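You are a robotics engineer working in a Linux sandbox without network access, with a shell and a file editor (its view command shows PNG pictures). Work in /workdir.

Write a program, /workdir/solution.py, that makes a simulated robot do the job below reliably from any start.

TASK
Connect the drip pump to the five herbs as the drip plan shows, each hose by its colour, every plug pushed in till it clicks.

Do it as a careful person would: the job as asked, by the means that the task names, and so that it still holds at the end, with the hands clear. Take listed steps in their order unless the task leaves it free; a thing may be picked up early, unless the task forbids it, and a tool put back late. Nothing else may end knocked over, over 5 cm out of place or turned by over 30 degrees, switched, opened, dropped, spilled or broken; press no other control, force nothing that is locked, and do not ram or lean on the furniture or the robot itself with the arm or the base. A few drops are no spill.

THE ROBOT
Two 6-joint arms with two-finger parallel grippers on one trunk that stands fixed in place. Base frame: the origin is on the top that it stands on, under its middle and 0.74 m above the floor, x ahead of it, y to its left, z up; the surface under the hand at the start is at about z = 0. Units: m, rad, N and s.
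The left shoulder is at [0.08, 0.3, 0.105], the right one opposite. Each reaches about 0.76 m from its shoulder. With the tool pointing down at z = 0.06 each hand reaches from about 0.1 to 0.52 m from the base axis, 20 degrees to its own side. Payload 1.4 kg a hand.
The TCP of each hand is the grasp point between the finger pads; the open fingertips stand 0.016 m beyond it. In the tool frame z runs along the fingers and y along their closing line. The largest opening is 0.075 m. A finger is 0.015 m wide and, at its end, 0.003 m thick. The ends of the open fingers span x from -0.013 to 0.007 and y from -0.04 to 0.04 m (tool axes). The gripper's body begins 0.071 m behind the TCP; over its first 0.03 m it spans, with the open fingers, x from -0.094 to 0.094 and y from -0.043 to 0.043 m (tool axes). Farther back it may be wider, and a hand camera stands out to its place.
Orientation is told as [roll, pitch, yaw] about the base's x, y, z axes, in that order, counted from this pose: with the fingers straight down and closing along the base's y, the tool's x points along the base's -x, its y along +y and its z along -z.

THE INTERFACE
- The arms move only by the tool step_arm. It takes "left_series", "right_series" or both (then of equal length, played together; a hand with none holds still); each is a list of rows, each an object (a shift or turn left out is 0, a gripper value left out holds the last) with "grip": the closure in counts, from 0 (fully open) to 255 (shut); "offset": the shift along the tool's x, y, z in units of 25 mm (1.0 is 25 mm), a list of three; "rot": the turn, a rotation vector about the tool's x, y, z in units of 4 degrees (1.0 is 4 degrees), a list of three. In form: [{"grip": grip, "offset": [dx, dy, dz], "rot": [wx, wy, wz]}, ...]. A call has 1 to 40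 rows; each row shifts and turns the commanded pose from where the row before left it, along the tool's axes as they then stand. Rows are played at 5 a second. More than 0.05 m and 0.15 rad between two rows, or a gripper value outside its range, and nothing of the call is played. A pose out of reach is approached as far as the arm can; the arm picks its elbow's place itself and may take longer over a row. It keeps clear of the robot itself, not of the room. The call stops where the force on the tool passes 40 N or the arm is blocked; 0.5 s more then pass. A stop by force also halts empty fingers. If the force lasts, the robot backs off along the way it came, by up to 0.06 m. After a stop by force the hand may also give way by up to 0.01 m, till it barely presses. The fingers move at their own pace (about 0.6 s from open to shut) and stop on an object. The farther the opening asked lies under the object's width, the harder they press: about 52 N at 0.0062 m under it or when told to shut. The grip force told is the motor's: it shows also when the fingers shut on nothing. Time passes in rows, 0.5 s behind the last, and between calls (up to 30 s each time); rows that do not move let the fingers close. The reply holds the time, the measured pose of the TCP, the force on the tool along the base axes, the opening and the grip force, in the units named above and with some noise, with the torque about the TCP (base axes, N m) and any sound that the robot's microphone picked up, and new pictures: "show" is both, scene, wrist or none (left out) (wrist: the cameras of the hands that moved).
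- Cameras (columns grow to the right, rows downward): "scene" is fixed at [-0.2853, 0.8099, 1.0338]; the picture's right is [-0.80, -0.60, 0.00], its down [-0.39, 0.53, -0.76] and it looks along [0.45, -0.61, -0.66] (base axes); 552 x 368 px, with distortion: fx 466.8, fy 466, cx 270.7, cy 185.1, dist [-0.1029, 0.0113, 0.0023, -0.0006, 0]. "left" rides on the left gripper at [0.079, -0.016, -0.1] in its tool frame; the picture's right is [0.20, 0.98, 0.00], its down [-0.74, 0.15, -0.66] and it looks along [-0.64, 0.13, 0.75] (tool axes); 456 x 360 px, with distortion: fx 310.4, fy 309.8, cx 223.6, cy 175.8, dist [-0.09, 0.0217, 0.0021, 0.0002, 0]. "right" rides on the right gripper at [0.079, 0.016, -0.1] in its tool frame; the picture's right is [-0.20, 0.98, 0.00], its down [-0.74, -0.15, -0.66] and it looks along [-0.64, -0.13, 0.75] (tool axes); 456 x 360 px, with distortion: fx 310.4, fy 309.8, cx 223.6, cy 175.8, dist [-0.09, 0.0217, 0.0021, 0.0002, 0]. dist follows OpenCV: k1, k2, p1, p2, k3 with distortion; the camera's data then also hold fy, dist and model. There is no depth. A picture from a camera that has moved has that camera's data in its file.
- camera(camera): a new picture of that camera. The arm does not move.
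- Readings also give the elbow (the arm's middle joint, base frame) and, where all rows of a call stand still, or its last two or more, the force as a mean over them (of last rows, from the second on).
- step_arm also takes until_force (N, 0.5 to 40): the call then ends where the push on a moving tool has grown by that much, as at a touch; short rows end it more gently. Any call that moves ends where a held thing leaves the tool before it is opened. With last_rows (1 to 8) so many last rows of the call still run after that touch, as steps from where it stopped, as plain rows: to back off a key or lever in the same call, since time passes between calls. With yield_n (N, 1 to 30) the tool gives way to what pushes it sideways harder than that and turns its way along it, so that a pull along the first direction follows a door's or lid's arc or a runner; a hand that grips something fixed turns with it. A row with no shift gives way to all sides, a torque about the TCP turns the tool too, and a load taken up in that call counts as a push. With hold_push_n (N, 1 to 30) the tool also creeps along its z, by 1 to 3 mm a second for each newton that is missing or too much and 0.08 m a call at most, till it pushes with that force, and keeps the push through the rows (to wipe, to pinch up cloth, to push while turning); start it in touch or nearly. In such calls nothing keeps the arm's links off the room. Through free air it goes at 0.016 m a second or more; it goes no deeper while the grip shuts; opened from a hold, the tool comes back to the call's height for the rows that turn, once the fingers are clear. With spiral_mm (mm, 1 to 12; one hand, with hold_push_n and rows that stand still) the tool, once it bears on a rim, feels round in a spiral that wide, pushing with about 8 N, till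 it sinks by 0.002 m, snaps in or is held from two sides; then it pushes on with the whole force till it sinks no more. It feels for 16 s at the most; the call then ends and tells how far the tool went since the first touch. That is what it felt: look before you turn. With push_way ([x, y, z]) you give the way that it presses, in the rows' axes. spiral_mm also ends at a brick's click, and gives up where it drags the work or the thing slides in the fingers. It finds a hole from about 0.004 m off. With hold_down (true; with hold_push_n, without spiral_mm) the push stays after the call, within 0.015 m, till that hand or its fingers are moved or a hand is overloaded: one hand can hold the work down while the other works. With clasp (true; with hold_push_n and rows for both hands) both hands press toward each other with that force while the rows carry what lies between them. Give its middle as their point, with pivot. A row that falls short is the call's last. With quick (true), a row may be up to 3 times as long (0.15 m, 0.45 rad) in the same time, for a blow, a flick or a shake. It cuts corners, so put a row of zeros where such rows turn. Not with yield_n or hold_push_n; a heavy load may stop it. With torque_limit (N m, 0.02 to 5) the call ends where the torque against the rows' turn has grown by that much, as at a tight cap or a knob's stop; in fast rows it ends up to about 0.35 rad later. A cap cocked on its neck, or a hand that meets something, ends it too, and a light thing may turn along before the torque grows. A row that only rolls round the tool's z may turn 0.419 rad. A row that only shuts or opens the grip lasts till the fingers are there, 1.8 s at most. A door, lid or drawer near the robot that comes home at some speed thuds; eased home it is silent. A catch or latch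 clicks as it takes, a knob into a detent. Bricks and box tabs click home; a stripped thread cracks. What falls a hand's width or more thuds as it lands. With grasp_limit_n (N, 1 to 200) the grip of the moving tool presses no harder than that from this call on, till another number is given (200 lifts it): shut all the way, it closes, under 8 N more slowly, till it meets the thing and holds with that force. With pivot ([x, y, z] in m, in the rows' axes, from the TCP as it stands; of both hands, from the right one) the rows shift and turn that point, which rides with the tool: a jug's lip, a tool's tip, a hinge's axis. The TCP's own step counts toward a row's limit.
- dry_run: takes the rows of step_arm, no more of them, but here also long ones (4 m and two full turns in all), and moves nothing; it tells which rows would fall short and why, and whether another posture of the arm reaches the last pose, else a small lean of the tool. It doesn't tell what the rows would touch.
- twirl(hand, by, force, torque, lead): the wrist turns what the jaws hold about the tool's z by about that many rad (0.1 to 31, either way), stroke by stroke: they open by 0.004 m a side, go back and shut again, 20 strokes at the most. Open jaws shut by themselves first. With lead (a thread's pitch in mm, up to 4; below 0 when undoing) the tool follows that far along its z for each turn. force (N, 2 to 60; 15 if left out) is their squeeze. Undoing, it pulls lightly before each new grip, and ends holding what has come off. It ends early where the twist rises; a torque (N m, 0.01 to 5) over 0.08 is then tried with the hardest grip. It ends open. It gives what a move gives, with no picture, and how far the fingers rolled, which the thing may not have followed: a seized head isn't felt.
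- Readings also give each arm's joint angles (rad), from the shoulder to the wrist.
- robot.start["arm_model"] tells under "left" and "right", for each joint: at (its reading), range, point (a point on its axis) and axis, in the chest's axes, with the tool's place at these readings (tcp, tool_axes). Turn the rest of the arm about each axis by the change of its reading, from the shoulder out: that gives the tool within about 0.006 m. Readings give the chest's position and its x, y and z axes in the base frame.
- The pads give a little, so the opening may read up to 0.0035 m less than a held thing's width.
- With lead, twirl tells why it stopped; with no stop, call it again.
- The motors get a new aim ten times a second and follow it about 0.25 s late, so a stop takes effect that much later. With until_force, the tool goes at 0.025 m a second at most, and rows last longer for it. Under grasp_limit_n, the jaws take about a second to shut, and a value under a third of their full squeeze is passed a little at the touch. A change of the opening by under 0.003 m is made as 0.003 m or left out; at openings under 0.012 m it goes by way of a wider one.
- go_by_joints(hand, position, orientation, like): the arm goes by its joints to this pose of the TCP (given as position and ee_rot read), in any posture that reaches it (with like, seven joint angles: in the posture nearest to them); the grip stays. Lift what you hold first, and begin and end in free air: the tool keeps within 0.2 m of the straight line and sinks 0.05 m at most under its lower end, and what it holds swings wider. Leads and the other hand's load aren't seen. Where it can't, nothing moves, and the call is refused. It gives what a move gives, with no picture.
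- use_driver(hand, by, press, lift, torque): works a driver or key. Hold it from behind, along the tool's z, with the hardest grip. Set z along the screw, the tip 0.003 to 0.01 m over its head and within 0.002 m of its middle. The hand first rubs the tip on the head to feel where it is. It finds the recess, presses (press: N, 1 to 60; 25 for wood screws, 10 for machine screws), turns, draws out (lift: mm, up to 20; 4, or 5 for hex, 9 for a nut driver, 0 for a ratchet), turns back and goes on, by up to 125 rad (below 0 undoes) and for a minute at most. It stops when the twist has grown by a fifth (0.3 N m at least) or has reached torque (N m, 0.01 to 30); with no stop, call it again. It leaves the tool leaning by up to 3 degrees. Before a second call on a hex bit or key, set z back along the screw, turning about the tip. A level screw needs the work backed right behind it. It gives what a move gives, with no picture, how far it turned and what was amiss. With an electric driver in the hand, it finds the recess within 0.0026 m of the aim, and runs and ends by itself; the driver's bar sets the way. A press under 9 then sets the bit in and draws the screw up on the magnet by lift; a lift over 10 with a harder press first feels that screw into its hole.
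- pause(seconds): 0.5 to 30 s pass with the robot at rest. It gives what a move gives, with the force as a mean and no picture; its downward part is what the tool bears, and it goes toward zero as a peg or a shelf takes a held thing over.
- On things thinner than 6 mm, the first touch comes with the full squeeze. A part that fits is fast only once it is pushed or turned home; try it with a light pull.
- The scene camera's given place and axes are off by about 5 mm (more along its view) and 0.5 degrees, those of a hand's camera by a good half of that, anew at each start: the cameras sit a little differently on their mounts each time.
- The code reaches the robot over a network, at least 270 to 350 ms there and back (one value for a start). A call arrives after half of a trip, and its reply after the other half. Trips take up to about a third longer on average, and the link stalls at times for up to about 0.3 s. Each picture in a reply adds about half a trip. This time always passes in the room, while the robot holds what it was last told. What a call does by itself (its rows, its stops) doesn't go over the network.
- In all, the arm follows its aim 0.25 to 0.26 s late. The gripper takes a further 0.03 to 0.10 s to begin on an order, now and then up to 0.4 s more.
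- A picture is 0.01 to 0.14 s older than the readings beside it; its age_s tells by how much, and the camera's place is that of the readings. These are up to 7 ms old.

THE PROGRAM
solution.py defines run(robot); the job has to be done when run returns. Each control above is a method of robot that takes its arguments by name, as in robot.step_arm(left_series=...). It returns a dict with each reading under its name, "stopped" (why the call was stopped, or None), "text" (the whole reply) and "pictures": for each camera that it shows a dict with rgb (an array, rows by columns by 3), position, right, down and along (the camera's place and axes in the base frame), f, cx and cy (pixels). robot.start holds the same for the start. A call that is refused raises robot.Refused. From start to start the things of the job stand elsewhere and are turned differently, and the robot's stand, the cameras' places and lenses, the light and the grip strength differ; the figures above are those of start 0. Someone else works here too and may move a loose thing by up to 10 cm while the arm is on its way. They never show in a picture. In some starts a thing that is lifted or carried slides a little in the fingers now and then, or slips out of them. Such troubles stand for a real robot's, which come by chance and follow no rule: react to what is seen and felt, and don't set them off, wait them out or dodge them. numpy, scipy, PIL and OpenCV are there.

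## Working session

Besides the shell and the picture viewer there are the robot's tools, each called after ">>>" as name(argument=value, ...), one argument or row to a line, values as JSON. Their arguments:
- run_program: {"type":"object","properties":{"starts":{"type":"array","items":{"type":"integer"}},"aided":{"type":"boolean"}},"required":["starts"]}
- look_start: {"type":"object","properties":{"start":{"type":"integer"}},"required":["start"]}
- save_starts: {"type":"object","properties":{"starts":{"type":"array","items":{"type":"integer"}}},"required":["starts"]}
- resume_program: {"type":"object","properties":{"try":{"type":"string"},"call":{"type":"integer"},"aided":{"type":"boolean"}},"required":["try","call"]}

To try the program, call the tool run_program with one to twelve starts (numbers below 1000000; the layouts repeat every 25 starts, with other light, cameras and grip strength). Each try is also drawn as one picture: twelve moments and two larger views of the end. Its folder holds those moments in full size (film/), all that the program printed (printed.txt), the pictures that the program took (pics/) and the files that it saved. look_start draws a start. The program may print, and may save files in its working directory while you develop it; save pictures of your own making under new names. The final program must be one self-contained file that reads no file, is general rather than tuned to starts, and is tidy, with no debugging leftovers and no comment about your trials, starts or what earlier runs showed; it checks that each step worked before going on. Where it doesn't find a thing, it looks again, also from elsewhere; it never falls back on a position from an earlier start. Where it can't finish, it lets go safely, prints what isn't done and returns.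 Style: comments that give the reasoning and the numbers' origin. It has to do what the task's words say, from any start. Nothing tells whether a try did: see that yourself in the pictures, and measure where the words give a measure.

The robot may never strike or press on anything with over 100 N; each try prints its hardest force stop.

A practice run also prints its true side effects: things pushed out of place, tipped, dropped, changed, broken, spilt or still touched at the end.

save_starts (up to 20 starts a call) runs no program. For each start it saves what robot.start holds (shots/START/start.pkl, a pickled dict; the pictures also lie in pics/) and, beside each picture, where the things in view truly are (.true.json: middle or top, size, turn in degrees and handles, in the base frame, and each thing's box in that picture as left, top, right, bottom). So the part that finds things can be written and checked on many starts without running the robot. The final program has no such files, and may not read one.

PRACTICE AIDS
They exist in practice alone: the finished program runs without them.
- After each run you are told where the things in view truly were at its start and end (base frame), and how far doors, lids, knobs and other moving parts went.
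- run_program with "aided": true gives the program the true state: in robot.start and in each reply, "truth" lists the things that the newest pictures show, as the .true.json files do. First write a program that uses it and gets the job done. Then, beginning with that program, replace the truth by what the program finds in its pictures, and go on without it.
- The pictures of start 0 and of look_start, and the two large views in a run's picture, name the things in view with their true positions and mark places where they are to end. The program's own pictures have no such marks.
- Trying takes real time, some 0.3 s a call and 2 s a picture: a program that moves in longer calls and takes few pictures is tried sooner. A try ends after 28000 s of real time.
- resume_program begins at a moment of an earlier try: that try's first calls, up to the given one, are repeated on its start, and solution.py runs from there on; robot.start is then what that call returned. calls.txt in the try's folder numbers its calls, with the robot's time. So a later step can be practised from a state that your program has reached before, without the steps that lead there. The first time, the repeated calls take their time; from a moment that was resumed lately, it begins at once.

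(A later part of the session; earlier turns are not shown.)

View /workdir/tmp/p.png

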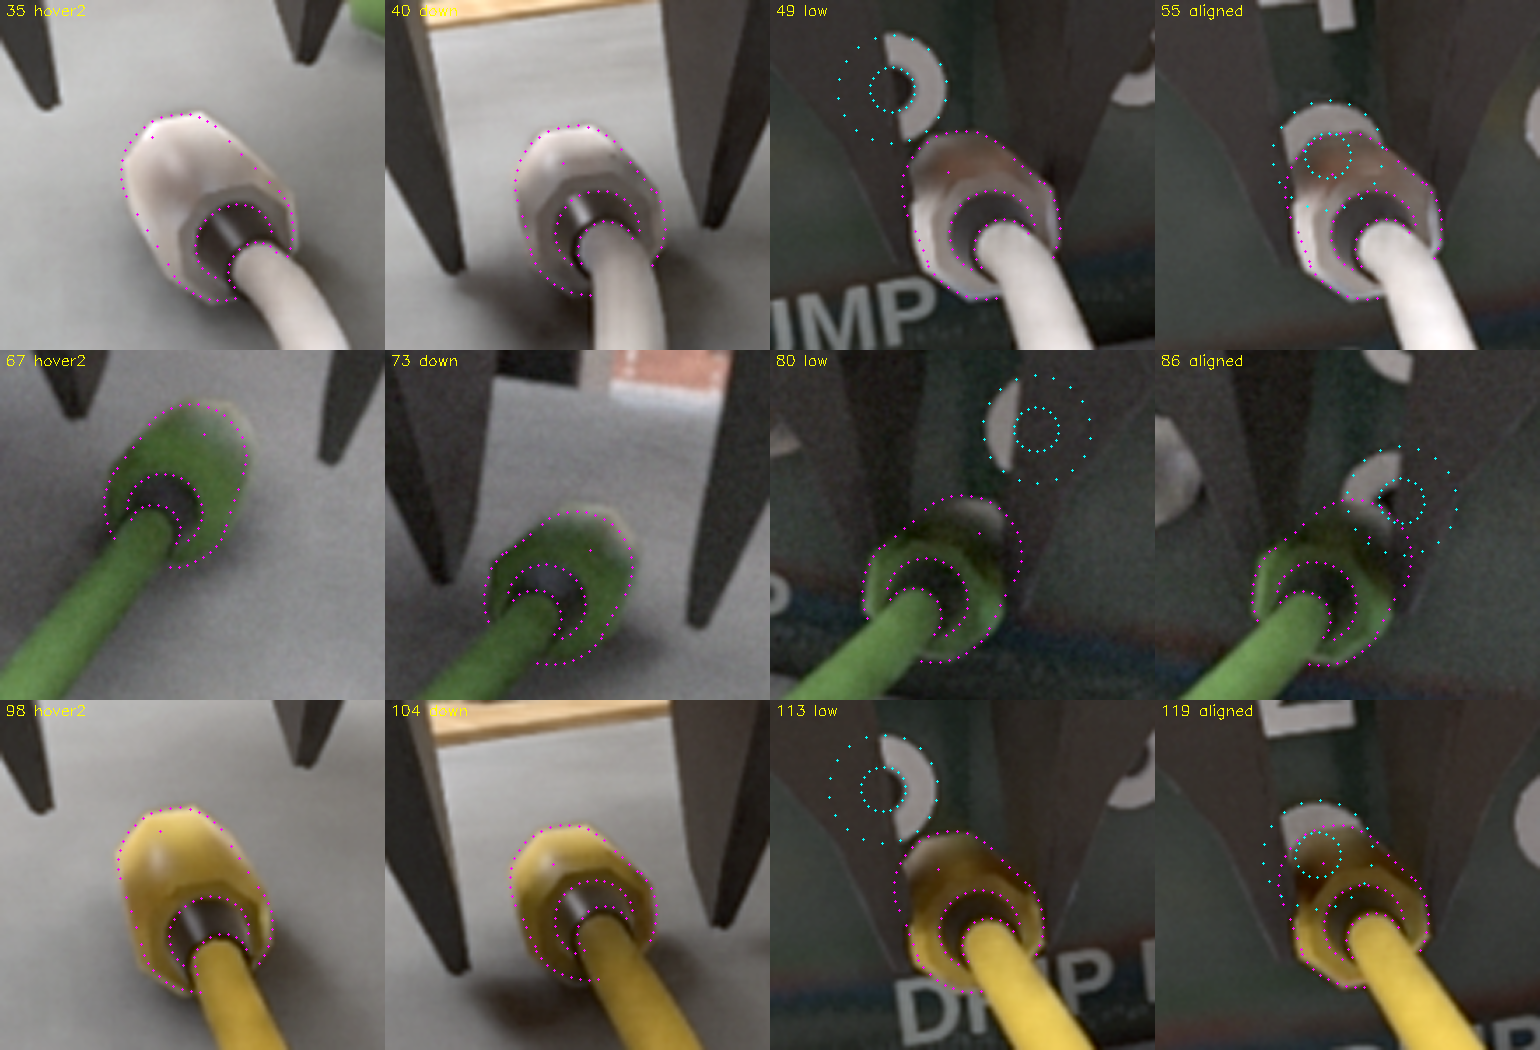

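```bash
cd /workdir && ls -la . src dev runs | head -120
```

```text
.:
total 84
drwxr-xr-x  9 agent agent  4096 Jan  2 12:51 .
drwxr-xr-x 22 root  root   4096 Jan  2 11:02 ..
drwxr-xr-x  2 agent agent  4096 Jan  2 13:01 dev
drwxr-xr-x  2 agent agent  4096 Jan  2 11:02 pics
drwxr-xr-x 22 agent agent  4096 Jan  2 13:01 runs
drwxr-xr-x 27 agent agent  4096 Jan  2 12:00 shots
-rw-r--r--  1 agent agent 39696 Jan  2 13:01 solution.py
drwxr-xr-x  2 agent agent  4096 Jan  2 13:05 src
drwxr-xr-x  3 agent agent  4096 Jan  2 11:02 start0
drwxr-xr-x  2 agent agent  4096 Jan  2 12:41 tmp
-rw-r--r--  1 agent agent   411 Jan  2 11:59 tools.py

dev:
total 72
drwxr-xr-x 2 agent agent 4096 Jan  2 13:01 .
drwxr-xr-x 9 agent agent 4096 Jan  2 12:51 ..
-rw-r--r-- 1 agent agent 2074 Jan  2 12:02 base0.py
-rw-r--r-- 1 agent agent 1868 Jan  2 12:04 cam0.py
-rw-r--r-- 1 agent agent 2044 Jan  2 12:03 e1.py
-rw-r--r-- 1 agent agent 2057 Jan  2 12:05 e2.py
-rw-r--r-- 1 agent agent 1338 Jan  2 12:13 e3.py
-rw-r--r-- 1 agent agent  566 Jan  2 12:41 pics.py
-rw-r--r-- 1 agent agent 4285 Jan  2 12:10 plug0.py
-rw-r--r-- 1 agent agent 1027 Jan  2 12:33 recal.py
-rw-r--r-- 1 agent agent 1828 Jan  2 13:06 replay.py
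-rw-r--r-- 1 agent agent  153 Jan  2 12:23 t1.py
-rw-r--r-- 1 agent agent 4307 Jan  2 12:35 t2.py
-rw-r--r-- 1 agent agent  883 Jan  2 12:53 t3.py
-rw-r--r-- 1 agent agent  913 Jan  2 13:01 t4.py
-rw-r--r-- 1 agent agent 1370 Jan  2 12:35 t_survey.py

runs:
total 88
drwxr-xr-x 22 agent agent 4096 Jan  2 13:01 .
drwxr-xr-x  9 agent agent 4096 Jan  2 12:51 ..
drwxr-xr-x  3 agent agent 4096 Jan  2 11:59 002_start1
drwxr-xr-x  4 agent agent 4096 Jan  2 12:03 004_start3
drwxr-xr-x  4 agent agent 4096 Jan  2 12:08 005_start0
drwxr-xr-x  4 agent agent 4096 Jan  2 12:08 005_start11
drwxr-xr-x  4 agent agent 4096 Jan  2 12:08 005_start18
drwxr-xr-x  4 agent agent 4096 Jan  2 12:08 005_start5
drwxr-xr-x  4 agent agent 4096 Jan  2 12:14 006_start5
drwxr-xr-x  4 agent agent 4096 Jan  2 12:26 007_start0
drwxr-xr-x  4 agent agent 4096 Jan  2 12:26 007_start14
drwxr-xr-x  4 agent agent 4096 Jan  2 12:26 007_start3
drwxr-xr-x  4 agent agent 4096 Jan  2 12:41 008_start0
drwxr-xr-x  4 agent agent 4096 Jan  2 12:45 009_start0
drwxr-xr-x  4 agent agent 4096 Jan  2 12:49 010_start0
drwxr-xr-x  4 agent agent 4096 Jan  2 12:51 011_start0
drwxr-xr-x  4 agent agent 4096 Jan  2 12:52 012_start0
drwxr-xr-x  4 agent agent 4096 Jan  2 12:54 013_start0
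drwxr-xr-x  4 agent agent 4096 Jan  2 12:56 014_start0
drwxr-xr-x  4 agent agent 4096 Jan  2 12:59 015_start0
drwxr-xr-x  4 agent agent 4096 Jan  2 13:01 016_start0
drwxr-xr-x  4 agent agent 4096 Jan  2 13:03 017_start0

src:
total 56
drwxr-xr-x 2 agent agent  4096 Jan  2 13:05 .
drwxr-xr-x 9 agent agent  4096 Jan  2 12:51 ..
-rw-r--r-- 1 agent agent  3356 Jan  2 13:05 10_head.py
-rw-r--r-- 1 agent agent  6635 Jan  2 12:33 20_arm.py
-rw-r--r-- 1 agent agent 18509 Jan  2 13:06 30_vision.py
-rw-r--r-- 1 agent agent  5828 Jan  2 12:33 40_calib.py
-rw-r--r-- 1 agent agent  7221 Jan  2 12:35 50_motion.py
```

```bash
cd /workdir && cat src/10_head.py src/20_arm.py
```

```text
"""Connect the drip pump to the herbs as the drip plan shows.

The arms' readings are off by degrees, so the program first calibrates each arm against what
its hand camera sees. It then reads the plan and takes the plugs one by one: find, grasp, line
up with the socket in the hand camera, push till it clicks, check.

Units are m, rad and N. "True" poses are calibrated ones; "read" poses are the robot's own.
"""
import pickle  #DBG

import cv2
import numpy as np
from scipy.optimize import least_squares
from scipy.spatial.transform import Rotation

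UP = np.array([0.0, 0.0, 1.0])

# The parts' sizes, measured in calibrated hand-camera pictures.
BARREL_R, BARREL_HALF = 0.008, 0.014    # a plug's coloured barrel; its middle is the plug's origin
PIN_R, PIN_END = 0.003, 0.026           # the brass pin ahead of it
COLLAR_R, COLLAR_END = 0.004, 0.021     # the black collar behind it
HOSE_R, HOSE_LENGTH = 0.003, 0.43
SOCKET_Z, PANEL_TOP = 0.050, 0.10       # pump and racks stand in one row, their fronts flush
# Places along that row, to the left of the pump's middle: outlets 1 to 5, then the six pots.
OUTLETS = [0.08, 0.04, 0.0, -0.04, -0.08]
POTS = [0.38, 0.28, 0.18, -0.18, -0.28, -0.38]
SOCKETS = np.array(OUTLETS + POTS)

# Hose colours as (log R/G, log B/G) once the grey table is made neutral; brass reads as yellow.
CHROMA = {"red": (1.15, -0.12), "green": (-0.35, -0.68), "blue": (-0.5, 0.45),
          "yellow": (0.2, -1.0)}
COLOURS = list(CHROMA) + ["white"]

# A finger's front edge slopes by 42 degrees. With the hand leaning back that much from the plug,
# the finger stays behind the barrel's front and the hand's body clears the pump's tank.
TILT = np.radians(41)


class Trouble(Exception):
    """A step did not work out; the caller decides whether to try again."""


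# ---------------------------------------------------------------------------- geometry

POINTING_DOWN = np.diag([-1.0, 1.0, -1.0])


def turn(vector):
    return cv2.Rodrigues(np.asarray(vector, float))[0]


def turn_vector(matrix):
    return Rotation.from_matrix(matrix).as_rotvec()


def wrap(angle):
    return (angle + np.pi) % (2 * np.pi) - np.pi


def heading(yaw, pitch=0.0):
    return np.array([np.cos(yaw) * np.cos(pitch), np.sin(yaw) * np.cos(pitch), np.sin(pitch)])


def hand_axes(yaw, tilt, roll=0.0):
    """Tool axes with the fingers tilted from straight down toward yaw, rolled about that heading."""
    return turn(yaw * UP) @ turn([roll, 0, 0]) @ turn([0, -tilt, 0]) @ POINTING_DOWN


class Panel:
    """The common front of the pump and the racks."""

    def __init__(self, x, y, yaw):
        self.middle = np.array([x, y, SOCKET_Z])
        self.yaw = yaw
        self.inward = heading(yaw)
        self.left = heading(yaw + np.pi / 2)

    def socket(self, index):
        return self.middle + np.multiply.outer(SOCKETS[index], self.left)

    def gap(self, points):
        """How far points lie in front of the panel."""
        return (self.middle - points) @ self.inward

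    def clearance(self, points):
        """Distance to the panel, to the tank and plants (9 mm behind it, 0.19 m high) and to the
        plan's board (0.1 m behind it)."""
        gap, z = self.gap(points), points[..., 2]
        return np.min([np.maximum(gap, z - PANEL_TOP), np.maximum(gap + 0.009, z - 0.19),
                       gap + 0.1], axis=0)


# ---------------------------------------------------------------------------- arms

class Arm:
    """One arm's kinematics, calibration and latest readings."""

    JOINTS = [0, 1, 3, 4, 5, 6]         # the readings' third joint is a dummy
    # The calibration, as prior and spread: six joint offsets, a shift of the whole arm, the
    # camera's shift and turn on its mount, and for the wrist's pitch and yaw the sag per N m and
    # the play that the hand's weight takes up.
    PRIOR = np.r_[np.zeros(15), np.radians([0.4, 1.0, 1.0, 0.5])]
    SPREAD = np.r_[np.radians([0.7, 0.5, 1.2, 2.5, 2.5, 3.0]), 0.012, 0.006, 0.006,
                   [0.003] * 3, np.radians([0.3] * 3), np.radians([0.2, 0.5, 0.3, 0.2])]

    def __init__(self, start, name):
        self.name = name
        self.side = 1 if name == "left" else -1
        model, chest = start["arm_model"][name], np.array(start["chest position"])
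        self.zero = np.array(model["at"])[self.JOINTS]
        self.limits = np.array(model["range"])[self.JOINTS]
        self.points = np.array(model["point"])[self.JOINTS] + chest
        axes = np.array(model["axis"])[self.JOINTS]
        self.axes = axes / np.linalg.norm(axes, axis=1, keepdims=True)
        self.tcp = np.array(model["tcp"]) + chest
        self.tool = Rotation.from_matrix(np.array(model["tool_axes"]).T).as_matrix()
        self.calibration = self.PRIOR.copy()
        self.table_colour = None
        self.note(start)
        self.aim = self.read            # the commanded pose, which rows are relative to

    def note(self, reply):
        self.q = np.array(reply[self.name + "_joint angles"])[self.JOINTS]
        self.read = (np.array(reply[self.name + "_position"]),
                     Rotation.from_euler("xyz", reply[self.name + "_ee_rot"]).as_matrix()
                     @ POINTING_DOWN)
        self.opening = reply[self.name + "_finger_gap"]
        self.force = np.array(reply.get(self.name + "_mean force", reply[self.name + "_ft_force"]))

    def chain(self, q):
        """The TCP's place and axes, and a point on and the direction of each joint's axis."""
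        axes, shift = np.eye(3), np.zeros(3)
        points, directions = np.empty((6, 3)), np.empty((6, 3))
        for i in range(6):
            points[i], directions[i] = axes @ self.points[i] + shift, axes @ self.axes[i]
            axes = axes @ turn(self.axes[i] * (q[i] - self.zero[i]))
            shift = points[i] - axes @ self.points[i]
        return axes @ self.tcp + shift, axes @ self.tool, points, directions

    def wrist_load(self, q):
        """The weight's torque on the wrist's pitch and yaw joints, from rough link masses."""
        place, axes, points, directions = self.chain(q)
        masses = np.array([0.45, 0.4, 0.6])
        centres = np.array([(points[3] + points[4]) / 2, points[5], place + axes @ [-0.04, 0, -0.11]])
        return np.array([np.cross(masses[j - 3:] @ (centres[j - 3:] - points[j]), -9.8 * UP)
                         @ directions[j] for j in (3, 4)])

    @staticmethod
    def joint_error(load, calibration):
        error = calibration[:6].copy()
        error[3:5] += calibration[15:17] * load + calibration[17:19] * np.tanh(load / 0.05)
        return error

    def true_pose(self, q):
        place, axes, _, _ = self.chain(q + self.joint_error(self.wrist_load(q), self.calibration))
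        return place + self.calibration[6:9], axes

    @property
    def pose(self):
        """The TCP's true pose now. The read pose is finer than the read joints, so these only
        supply the correction."""
        place, axes = self.true_pose(self.q)
        plain_place, plain_axes, _, _ = self.chain(self.q)
        return place + self.read[0] - plain_place, axes @ plain_axes.T @ self.read[1]

    def solve(self, place, axes, q, margin=0.04):
        """Joint readings that give this true pose, or come nearest to it, and what is missing
        (in m; a turn counts with a lever of 0.1 m)."""
        q = np.array(q, float)
        low, high = self.limits[:, 0] + margin, self.limits[:, 1] - margin
        low[2] = 0.3                    # a straight elbow is a singularity
        for step in range(40):
            if step % 3 == 0:
                error = self.joint_error(self.wrist_load(q), self.calibration)
            at, now, points, directions = self.chain(q + error)
            miss = np.r_[place - self.calibration[6:9] - at, 0.1 * turn_vector(axes @ now.T)]
            jacobian = np.vstack([np.cross(directions, at - points).T, 0.1 * directions.T])
            pull = jacobian.T @ miss
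            jacobian[:, ((q <= low) & (pull < 0)) | ((q >= high) & (pull > 0))] = 0
            change = np.linalg.solve(jacobian.T @ jacobian + 2e-5 * np.eye(6), jacobian.T @ miss)
            size = np.abs(change).max()
            q = np.clip(q + change * 0.5 / max(size, 0.5), low, high)
            if size < 2e-4 and step % 3 == 0:
                break
        return q, np.linalg.norm(miss)

    def reach(self, place, axes):
        """As solve, from a posture that faces the place with the wrist turned toward the goal."""
        base = self.points[0]
        bearing = np.arctan2(place[1] - base[1], place[0] - base[0])
        forward = -axes[:, 0] + axes[:, 2]
        twist = wrap(np.arctan2(forward[1], forward[0]) - bearing)
        return self.solve(place, axes, [bearing * self.axes[0, 2], 0.3, 1.7, 1.0, 1.57,
                                        np.clip(twist * self.side, -2, 2)])

    def outline(self, q, opening):
        """Points on the hand's outline: the fingertips first, then the rest."""
        place, axes, points, directions = self.chain(
            q + self.joint_error(self.wrist_load(q), self.calibration))
        half = opening / 2
        corners = [(0.007, half + 0.003, 0.016), (-0.005, half + 0.003, 0.016),
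                   (-0.025, half + 0.008, -0.009), (-0.049, half + 0.014, -0.027),
                   (0.007, half + 0.012, -0.02), (0.007, 0.043, -0.06), (0.01, 0.043, -0.09),
                   (-0.09, 0.043, -0.06), (-0.094, 0.043, -0.1), (-0.075, 0.03, -0.19)]
        local = [(x, s * y, z) for x, y, z in corners for s in (1, -1)]
        # The camera is a 25 mm cube on a stalk.
        local += [(0.085 + x, y - 0.017 * self.side, -0.105 + z)
                  for x, z in ((0.015, 0.012), (0.015, -0.015)) for y in (-0.013, 0.013)]
        # The wrist's yaw motor sticks out 0.055 m along its axis.
        motor = points[4] + 0.055 * self.side * directions[4] + 0.03 * np.r_[np.eye(3), -np.eye(3)]
        return np.vstack([place + np.array(local) @ axes.T, motor]) + self.calibration[6:9]
```

```bash
cd /workdir && cat src/30_vision.py
```

```text
# ---------------------------------------------------------------------------- pictures

class View:
    """A picture with its camera's true pose."""

    def __init__(self, picture, arm=None):
        self.rgb = picture["rgb"]
        self.height, self.width = self.rgb.shape[:2]
        self.matrix = np.array([[picture["f"], 0, picture["cx"]], [0, picture["fy"], picture["cy"]],
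                                [0, 0, 1.0]])
        self.focal = picture["f"]
        self.distortion = np.array(picture["dist"], float)
        axes = Rotation.from_matrix(np.array([picture[k] for k in ("right", "down", "along")]).T)
        self.read = (np.array(picture["position"], float), axes.as_matrix())
        self.place, self.axes = self.read
        self.arm = arm
        self._shades = self._slopes = None
        if arm:
            self.q, self.load, self.opening = arm.q, arm.wrist_load(arm.q), arm.opening
            self.plain_tool = arm.chain(arm.q)[:2]
            self.calibrate(arm.calibration)

    def calibrate(self, calibration):
        """Work out where the hand and its camera truly were."""
        place, axes, _, _ = self.arm.chain(self.q + self.arm.joint_error(self.load, calibration))
        place = place + calibration[6:9]
        change = axes @ self.plain_tool[1].T
        self.tool = (place, axes)
        self.place = place + change @ (self.read[0] - self.plain_tool[0]) + axes @ calibration[9:12]
        self.axes = turn(axes @ calibration[12:15]) @ change @ self.read[1]

    def project(self, points):
        local = (np.atleast_2d(points) - self.place) @ self.axes
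        x, y = (local[:, :2] / np.maximum(local[:, 2:], 1e-4)).T
        k1, k2, p1, p2, k3 = self.distortion
        r2 = np.minimum(x * x + y * y, 1.5)     # the lens model only holds within the picture
        radial = 1 + k1 * r2 + k2 * r2 ** 2 + k3 * r2 ** 3
        x, y = np.clip(x, -5, 5), np.clip(y, -5, 5)
        bent = np.c_[x * radial + 2 * p1 * x * y + p2 * (r2 + 2 * x * x),
                     y * radial + 2 * p2 * x * y + p1 * (r2 + 2 * y * y)]
        return bent * np.diag(self.matrix)[:2] + self.matrix[:2, 2]

    def rays(self, pixels):
        flat = cv2.undistortPoints(np.asarray(pixels, float).reshape(-1, 1, 2), self.matrix,
                                   self.distortion).reshape(-1, 2)
        rays = np.c_[flat, np.ones(len(flat))] @ self.axes.T
        return rays / np.linalg.norm(rays, axis=1, keepdims=True)

    def hit(self, pixels, point, normal=UP):
        """Where the pixels' rays meet a plane; far away for rays that don't."""
        rays = self.rays(pixels)
        length = (point - self.place) @ normal / (rays @ normal + 1e-12)
        return self.place + rays * np.where(length > 0, length, 100.0)[:, None]

    def margin(self, pixels):
        """How far pixels lie inside the picture."""
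        return np.minimum(pixels, [self.width - 1, self.height - 1] - pixels).min(axis=-1)

    def table_colour(self):
        """The colour of the bare table between the robot and the racks, if enough of it shows."""
        rows, columns = np.mgrid[2:self.height:4, 2:self.width:4].reshape(2, -1)
        points = self.hit(np.c_[columns, rows], np.zeros(3))
        on_table = (points[:, 0] > 0.1) & (points[:, 0] < 0.38) & (np.abs(points[:, 1]) < 0.5)
        colours = cv2.blur(self.rgb, (3, 3))[rows, columns][on_table] + 4.0
        colours = colours[(colours.min(axis=1) > 65) & (colours.max(axis=1) < 1.5 * colours.min(axis=1))]
        return np.median(colours, axis=0) if len(colours) > 150 else None

    @property
    def shades(self):
        """For each hose colour, and for "dark", a map from 0 to 1 of how much a pixel is of it."""
        if self._shades is None:
            neutral = self.arm.table_colour if self.arm else self.table_colour()
            pixels = (cv2.GaussianBlur(self.rgb.astype(np.float32), (0, 0), 0.6) + 4) \
                / neutral.astype(np.float32)
            a, b = np.log(pixels[..., 0] / pixels[..., 1]), np.log(pixels[..., 2] / pixels[..., 1])
            value, saturation = pixels.max(axis=2), np.hypot(a, b)
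            shades = {"dark": np.clip((0.6 - value) / 0.25, 0, 1)}
            for colour, (ca, cb) in CHROMA.items():
                # A pixel on an edge lies on the line from grey to the colour; wood and pots lie off it.
                size = np.hypot(ca, cb)
                share, off = (a * ca + b * cb) / size ** 2, np.abs(a * cb - b * ca) / size
                shades[colour] = (np.clip((share - 0.2) / 0.5, 0, 1)
                                  * np.clip((0.17 + 0.12 * share - off) / 0.08, 0, 1)
                                  * np.clip((value - 0.15) / 0.1, 0, 1))
            # White is told from the table by being 1.5 times as bright as the table around it.
            grey = pixels.mean(axis=2)
            table = np.where((saturation < 0.15) & (grey > 0.55), grey, 1.0)[::4, ::4]
            table = cv2.medianBlur(np.clip(table * 100, 0, 255).astype(np.uint8), 27) / 100
            table = cv2.resize(table, (self.width, self.height))
            shades["white"] = (np.clip((grey / table - 1.05) / 0.25, 0, 1)
                               * np.clip((0.25 - saturation) / 0.1, 0, 1))
            self._shades = shades
        return self._shades

    def slopes(self, points, outward):
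        """At points of an outline: how steeply each colour's logarithm changes per pixel across
        the outline (outward) and along it."""
        if self._slopes is None:
            image = cv2.GaussianBlur(np.log(self.rgb.astype(np.float32) + 25), (0, 0), 0.9)
            self._slopes = [cv2.Sobel(image, cv2.CV_32F, *order, scale=1 / 8) for order in ((1, 0), (0, 1))]
        shape = points.shape[:2] + (2,)
        pixels = self.project(points.reshape(-1, 3)).reshape(shape)
        # The outline's normals hardly differ between the poses tried, so one set serves all.
        normal = self.project(points[0] + 0.0005 * outward) - pixels[0]
        normal /= np.linalg.norm(normal, axis=1, keepdims=True) + 1e-9
        right, down = (cv2.remap(slope, pixels.astype(np.float32), None, cv2.INTER_LINEAR)
                       for slope in self._slopes)
        return (right * normal[:, :1] + down * normal[:, 1:], down * normal[:, :1] - right * normal[:, 1:])


def best_of(score, size, count=1500):
    """The vector that scores best under a unit normal prior, and its score. Edges give many narrow
    peaks, so this draws samples and narrows down on the best (cross-entropy search)."""
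    random = np.random.default_rng(0)
    mean, covariance = np.zeros(size), np.eye(size)
    samples = np.zeros((0, size))
    for draw in (4 * count, count, count, count, count, count // 2, count // 2, count // 2):
        samples = np.vstack([samples, random.multivariate_normal(mean, covariance, draw)])
        scores = score(samples)
        order = np.argsort(0.004 * np.square(samples).sum(axis=1) - scores)[:max(draw // 60, 20)]
        samples = samples[order]
        mean, covariance = samples[:10].mean(axis=0), 1.5 * np.cov(samples.T) + 1e-5 * np.eye(size)
    return samples[0], scores[order[0]]


def find_fingertips(view):
    """Pixels of the open fingers' two tips, where they stand out against a bright ground."""
    value = cv2.GaussianBlur(view.rgb.max(axis=2).astype(np.float32), (0, 0), 0.6)
    tips = []
    for column, row in view.project(view.tool[0] + FINGERTIPS @ view.tool[1].T).round().astype(int):
        patch = cv2.resize(value[row - 16:row + 24, column - 24:column + 24], None, fx=4, fy=4)
        dark, bright = np.percentile(patch, [5, 75])
        _, labels = cv2.connectedComponents((patch < (dark + bright) / 2).astype(np.uint8))
        finger = np.bincount(labels[-1], minlength=2)[1:].argmax() + 1
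        rows, columns = np.nonzero(labels == finger)
        if bright < 1.4 * dark or len(rows) < 400 or rows.min() == 0:
            return None
        end = rows < rows.min() + 12
        tips.append((np.array([columns[end].mean(), rows[end].mean()]) + 0.5) / 4 - 0.5
                    + [column - 24, row - 16])
    return np.array(tips)


# What find_fingertips marks, in the tool frame: just inside each finger's rear corner.
FINGERTIPS = np.array([[0.006, -0.0388, 0.0152], [0.006, 0.0388, 0.0152]])


def find_rings(view):
    """Pixels of the sockets' middles: bright ellipses with a dark hole in the middle."""
    grey = cv2.GaussianBlur(view.rgb.astype(np.float32).mean(axis=2), (0, 0), 0.6)
    groups = []
    for level in (45, 55, 70, 85, 105, 130, 160):       # the rings are metal and vary in brightness
        contours, tree = cv2.findContours((grey > level).astype(np.uint8), cv2.RETR_CCOMP,
                                          cv2.CHAIN_APPROX_NONE)
        for contour, (_, _, hole, parent) in zip(contours, tree[0] if contours else []):
            if parent >= 0 or hole < 0 or not 15 <= len(contour) <= 200:
                continue
            middle, (short, long), _ = cv2.fitEllipse(contour)
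            if (short > 0.4 * long
                    and abs(cv2.contourArea(contour) / (np.pi * short * long / 4) - 1) < 0.06
                    and np.linalg.norm(contours[hole].reshape(-1, 2).mean(axis=0) - middle) < 0.1 * long):
                same = [g for g in groups if np.linalg.norm(np.subtract(g[0], middle)) < 3]
                if same:
                    same[0].append(middle)
                else:
                    groups.append([middle])
    return np.array([np.median(g, axis=0) for g in groups]).reshape(-1, 2)


class Plug:
    """A plug's colour, the middle of its barrel and the way that its pin points."""

    def __init__(self, colour, place, axis):
        self.colour, self.place, self.axis = colour, place, axis

    @property
    def yaw(self):
        return np.arctan2(self.axis[1], self.axis[0])

    @property
    def pitch(self):
        return np.arcsin(self.axis[2])


class PlugPatch:
    """The pixels around a plug in one view, to be compared with the plug's silhouette."""

    def __init__(self, view, colour, place):
        self.view, self.colour = view, colour
        self.pixel = np.linalg.norm(place - view.place) / view.focal       # its size at the plug
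        column, row = view.project(place)[0].round().astype(int)
        reach = int(0.039 / self.pixel) + 2
        step = max(1, reach // 24)
        rows, columns = np.mgrid[row - reach:row + reach + 1:step,
                                 column - reach:column + reach + 1:step].reshape(2, -1)
        inside = view.margin(np.c_[columns, rows]) >= 0
        rows, columns = rows[inside], columns[inside]
        self.rays = view.rays(np.c_[columns, rows]) if len(rows) else np.zeros((0, 3))
        seen = {name: shade[rows, columns] for name, shade in view.shades.items()}
        self.own, self.brass, self.dark = seen[colour], seen["yellow"], seen["dark"]
        # Fingers and other hoses may hide the plug, so their pixels tell little.
        hiding = [shade for name, shade in seen.items() if name not in (colour, "yellow")]
        self.weight = 1 - 0.8 * np.max(hiding, axis=0)

    def cover(self, place, axis, blur=0.5):
        """How much of each pixel the barrel, the pin, the collar and the hose's end take."""
        offset = self.view.place - place
        cosine = self.rays @ axis
        sine = np.sqrt(np.maximum(1 - cosine ** 2, 1e-6))
        across = np.abs(self.rays @ np.cross(offset, axis)) / sine
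        along = (offset @ axis - cosine * (self.rays @ offset)) / sine

        def cylinder(start, end, radius, bevel):
            cap = np.sqrt(np.maximum((radius - bevel) ** 2 - across ** 2, 0)) * np.abs(cosine)
            side = across - radius + bevel
            ends = np.maximum((start + bevel) * sine - along, along - (end - bevel) * sine) - cap
            outside = (np.hypot(np.maximum(side, 0), np.maximum(ends, 0))
                       + np.minimum(np.maximum(side, ends), 0) - bevel)
            return 1 / (1 + np.exp(np.clip(outside / (blur * self.pixel), -30, 30)))

        parts = [cylinder(BARREL_HALF, PIN_END, PIN_R, 0.002),
                 cylinder(-BARREL_HALF, BARREL_HALF, BARREL_R, 0.002),
                 cylinder(-COLLAR_END, -BARREL_HALF, COLLAR_R, 0.0005),
                 cylinder(-COLLAR_END - 0.006, -COLLAR_END, HOSE_R, 0.0005)]
        free = 1.0
        for i in range(4) if offset @ axis > 0 else range(3, -1, -1):     # nearer parts hide the rest
            parts[i], free = parts[i] * free, free * (1 - parts[i])
        return parts

    def misfit(self, place, axis, blur=0.5):
        pin, barrel, collar, hose = self.cover(place, axis, blur)
        if self.colour == "yellow":
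            return np.r_[self.weight * (pin + barrel + hose - self.own), 0.7 * collar * (1 - self.dark)]
        return np.r_[self.weight * (barrel + hose - self.own), self.weight * (pin - self.brass),
                     0.7 * collar * (1 - self.dark)]

    def match(self, place, axis):
        """The shares of the barrel, the pin and the collar that have their colours."""
        pin, barrel, collar, _ = self.cover(place, axis)
        return [part @ shade / max(part.sum(), 1.0)
                for part, shade in ((barrel, self.own), (pin, self.brass), (collar, self.dark))]


def find_plugs(view, colour, panel):
    """The plugs of one colour that lie on the table in this view."""
    # A barrel is where the colour is 16 mm wide; the hose is only 6 mm.
    width = cv2.distanceTransform((view.shades[colour] > 0.4).astype(np.uint8), cv2.DIST_L2, 5)
    smooth = cv2.GaussianBlur(width, (0, 0), 1.0)
    rows, columns = np.nonzero((smooth >= cv2.dilate(smooth, np.ones((5, 5)))) & (width > 1.5))
    if not len(rows):
        return []
    places = view.hit(np.c_[columns, rows], BARREL_R * UP)
    sizes = width[rows, columns] * ((places - view.place) @ view.axes[:, 2]) / view.focal / BARREL_R
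    likely = ((sizes > 0.6) & (sizes < 1.6) & (panel.gap(places) > -0.015) & (places[:, 0] > -0.05)
              & (np.abs(places[:, 1]) < 0.7))
    plugs, tried = [], []
    for i in sorted(np.flatnonzero(likely), key=lambda i: -sizes[i]):
        if any(np.linalg.norm(places[i] - p) < 0.012 for p in tried):
            continue
        tried.append(places[i])
        patch = PlugPatch(view, colour, places[i])
        yaw = min(np.radians(np.arange(0, 360, 20)),
                  key=lambda y: np.square(patch.misfit(places[i], heading(y), 1.0)).sum())
        fits = [least_squares(lambda v: patch.misfit(np.r_[v[:2], BARREL_R], heading(v[2])),
                              [*places[i][:2], y], x_scale=[0.002, 0.002, 0.1], max_nfev=12, ftol=1e-3)
                for y in (yaw, yaw + np.pi)]
        best = min(fits, key=lambda fit: fit.cost).x
        plug = Plug(colour, np.r_[best[:2], BARREL_R], heading(best[2]))
        plug.barrel, plug.pin, plug.collar = patch.match(plug.place, plug.axis)
        plug.view, plug.pixel = view, view.project(plug.place)[0]
        plug.whole = view.margin(view.project(
            plug.place + np.outer([PIN_END, -COLLAR_END], plug.axis))).min() > 0
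        plug.range = np.linalg.norm(plug.place - view.place)
        if plug.barrel > 0.5 and max(plug.pin, plug.collar) > 0.2 \
                and all(np.linalg.norm(plug.place - p.place) > 0.015 for p in plugs):
            plugs.append(plug)
    return plugs


def plug_outline():
    """Points on the edges that a plug shows from behind, as (distance along it, radius, angle
    round it); angle 0 faces the camera. The hose hides the rear rim's far side."""
    arcs = [(0.0118, 0.0079, -80, 80, 17), (-0.0125, 0.0079, 85, 150, 9), (-0.0125, 0.0079, 210, 275, 9),
            (-BARREL_HALF, 0.0047, -115, 115, 19), (-COLLAR_END, HOSE_R, -95, 95, 11)]
    points = [(along, radius, angle) for along, radius, first, last, count in arcs
              for angle in np.radians(np.linspace(first, last, count))]
    points += [(along, 0.0079, side * np.pi / 2) for along in np.linspace(-0.008, 0.008, 4) for side in (1, -1)]
    return np.array(points).T


def fit_plug(views, guess, spread):
    """A plug's full pose from close views from behind, by its edges, as the hand's shadow spoils
    its colour. spread is how far it may be from the guess: along, across, up, in yaw and pitch."""
    frame = turn(guess.yaw * UP) @ turn([0, -guess.pitch, 0])
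    along, radius, angle = plug_outline()

    def poses(samples):
        change = samples * spread
        return guess.place + change[:, :3] @ frame.T, heading(change[:, 3], change[:, 4]).T @ frame.T

    def score(samples):
        places, axes = poses(samples)
        total = 0
        for view in views:
            sideways = np.cross(axes, view.place - places)
            sideways /= np.linalg.norm(sideways, axis=1, keepdims=True)
            outward = (np.cross(sideways, axes)[:, None] * np.cos(angle)[:, None]
                       + sideways[:, None] * np.sin(angle)[:, None])
            points = places[:, None] + axes[:, None] * along[:, None] + outward * radius[:, None]
            across, lengthwise = (np.linalg.norm(s, axis=2) for s in view.slopes(points, outward[0]))
            edge = np.maximum(across - lengthwise, 0)
            total = total + (edge / (edge + 0.08)).mean(axis=1)
        return total / len(views)

    best, quality = best_of(score, 5)
    places, axes = poses(best[None])
    plug = Plug(guess.colour, places[0], axes[0])
    plug.quality = quality
    return plug


def fit_sockets(view, panel, sockets, spread):
    """How far these sockets lie from where they are expected, by their rings' outer (8.5 mm) and
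    inner (3.5 mm) edges, and the share of those edges found. spread: inward, leftward, upward."""
    angle = np.radians(np.r_[np.arange(0, 360, 12), np.arange(0, 360, 30)])
    radius = np.r_[[0.0085] * 30, [0.0035] * 12]
    radial = np.outer(np.cos(angle), panel.left) + np.outer(np.sin(angle), UP)
    outline = (sockets[:, None] + radial * radius[:, None]).reshape(-1, 3)
    to_bright = np.tile(radial * np.where(radius > 0.005, -1, 1)[:, None], (len(sockets), 1))
    frame = np.array([panel.inward, panel.left, UP])

    def score(samples):
        points = outline + (samples * spread @ frame)[:, None]
        across, lengthwise = (s.mean(axis=2) for s in view.slopes(points, to_bright))
        edge = np.maximum(across - np.abs(lengthwise), 0)
        return (edge / (edge + 0.08)).mean(axis=1) * len(sockets)

    best, quality = best_of(score, 3, count=400)
    return best * spread @ frame, quality
```

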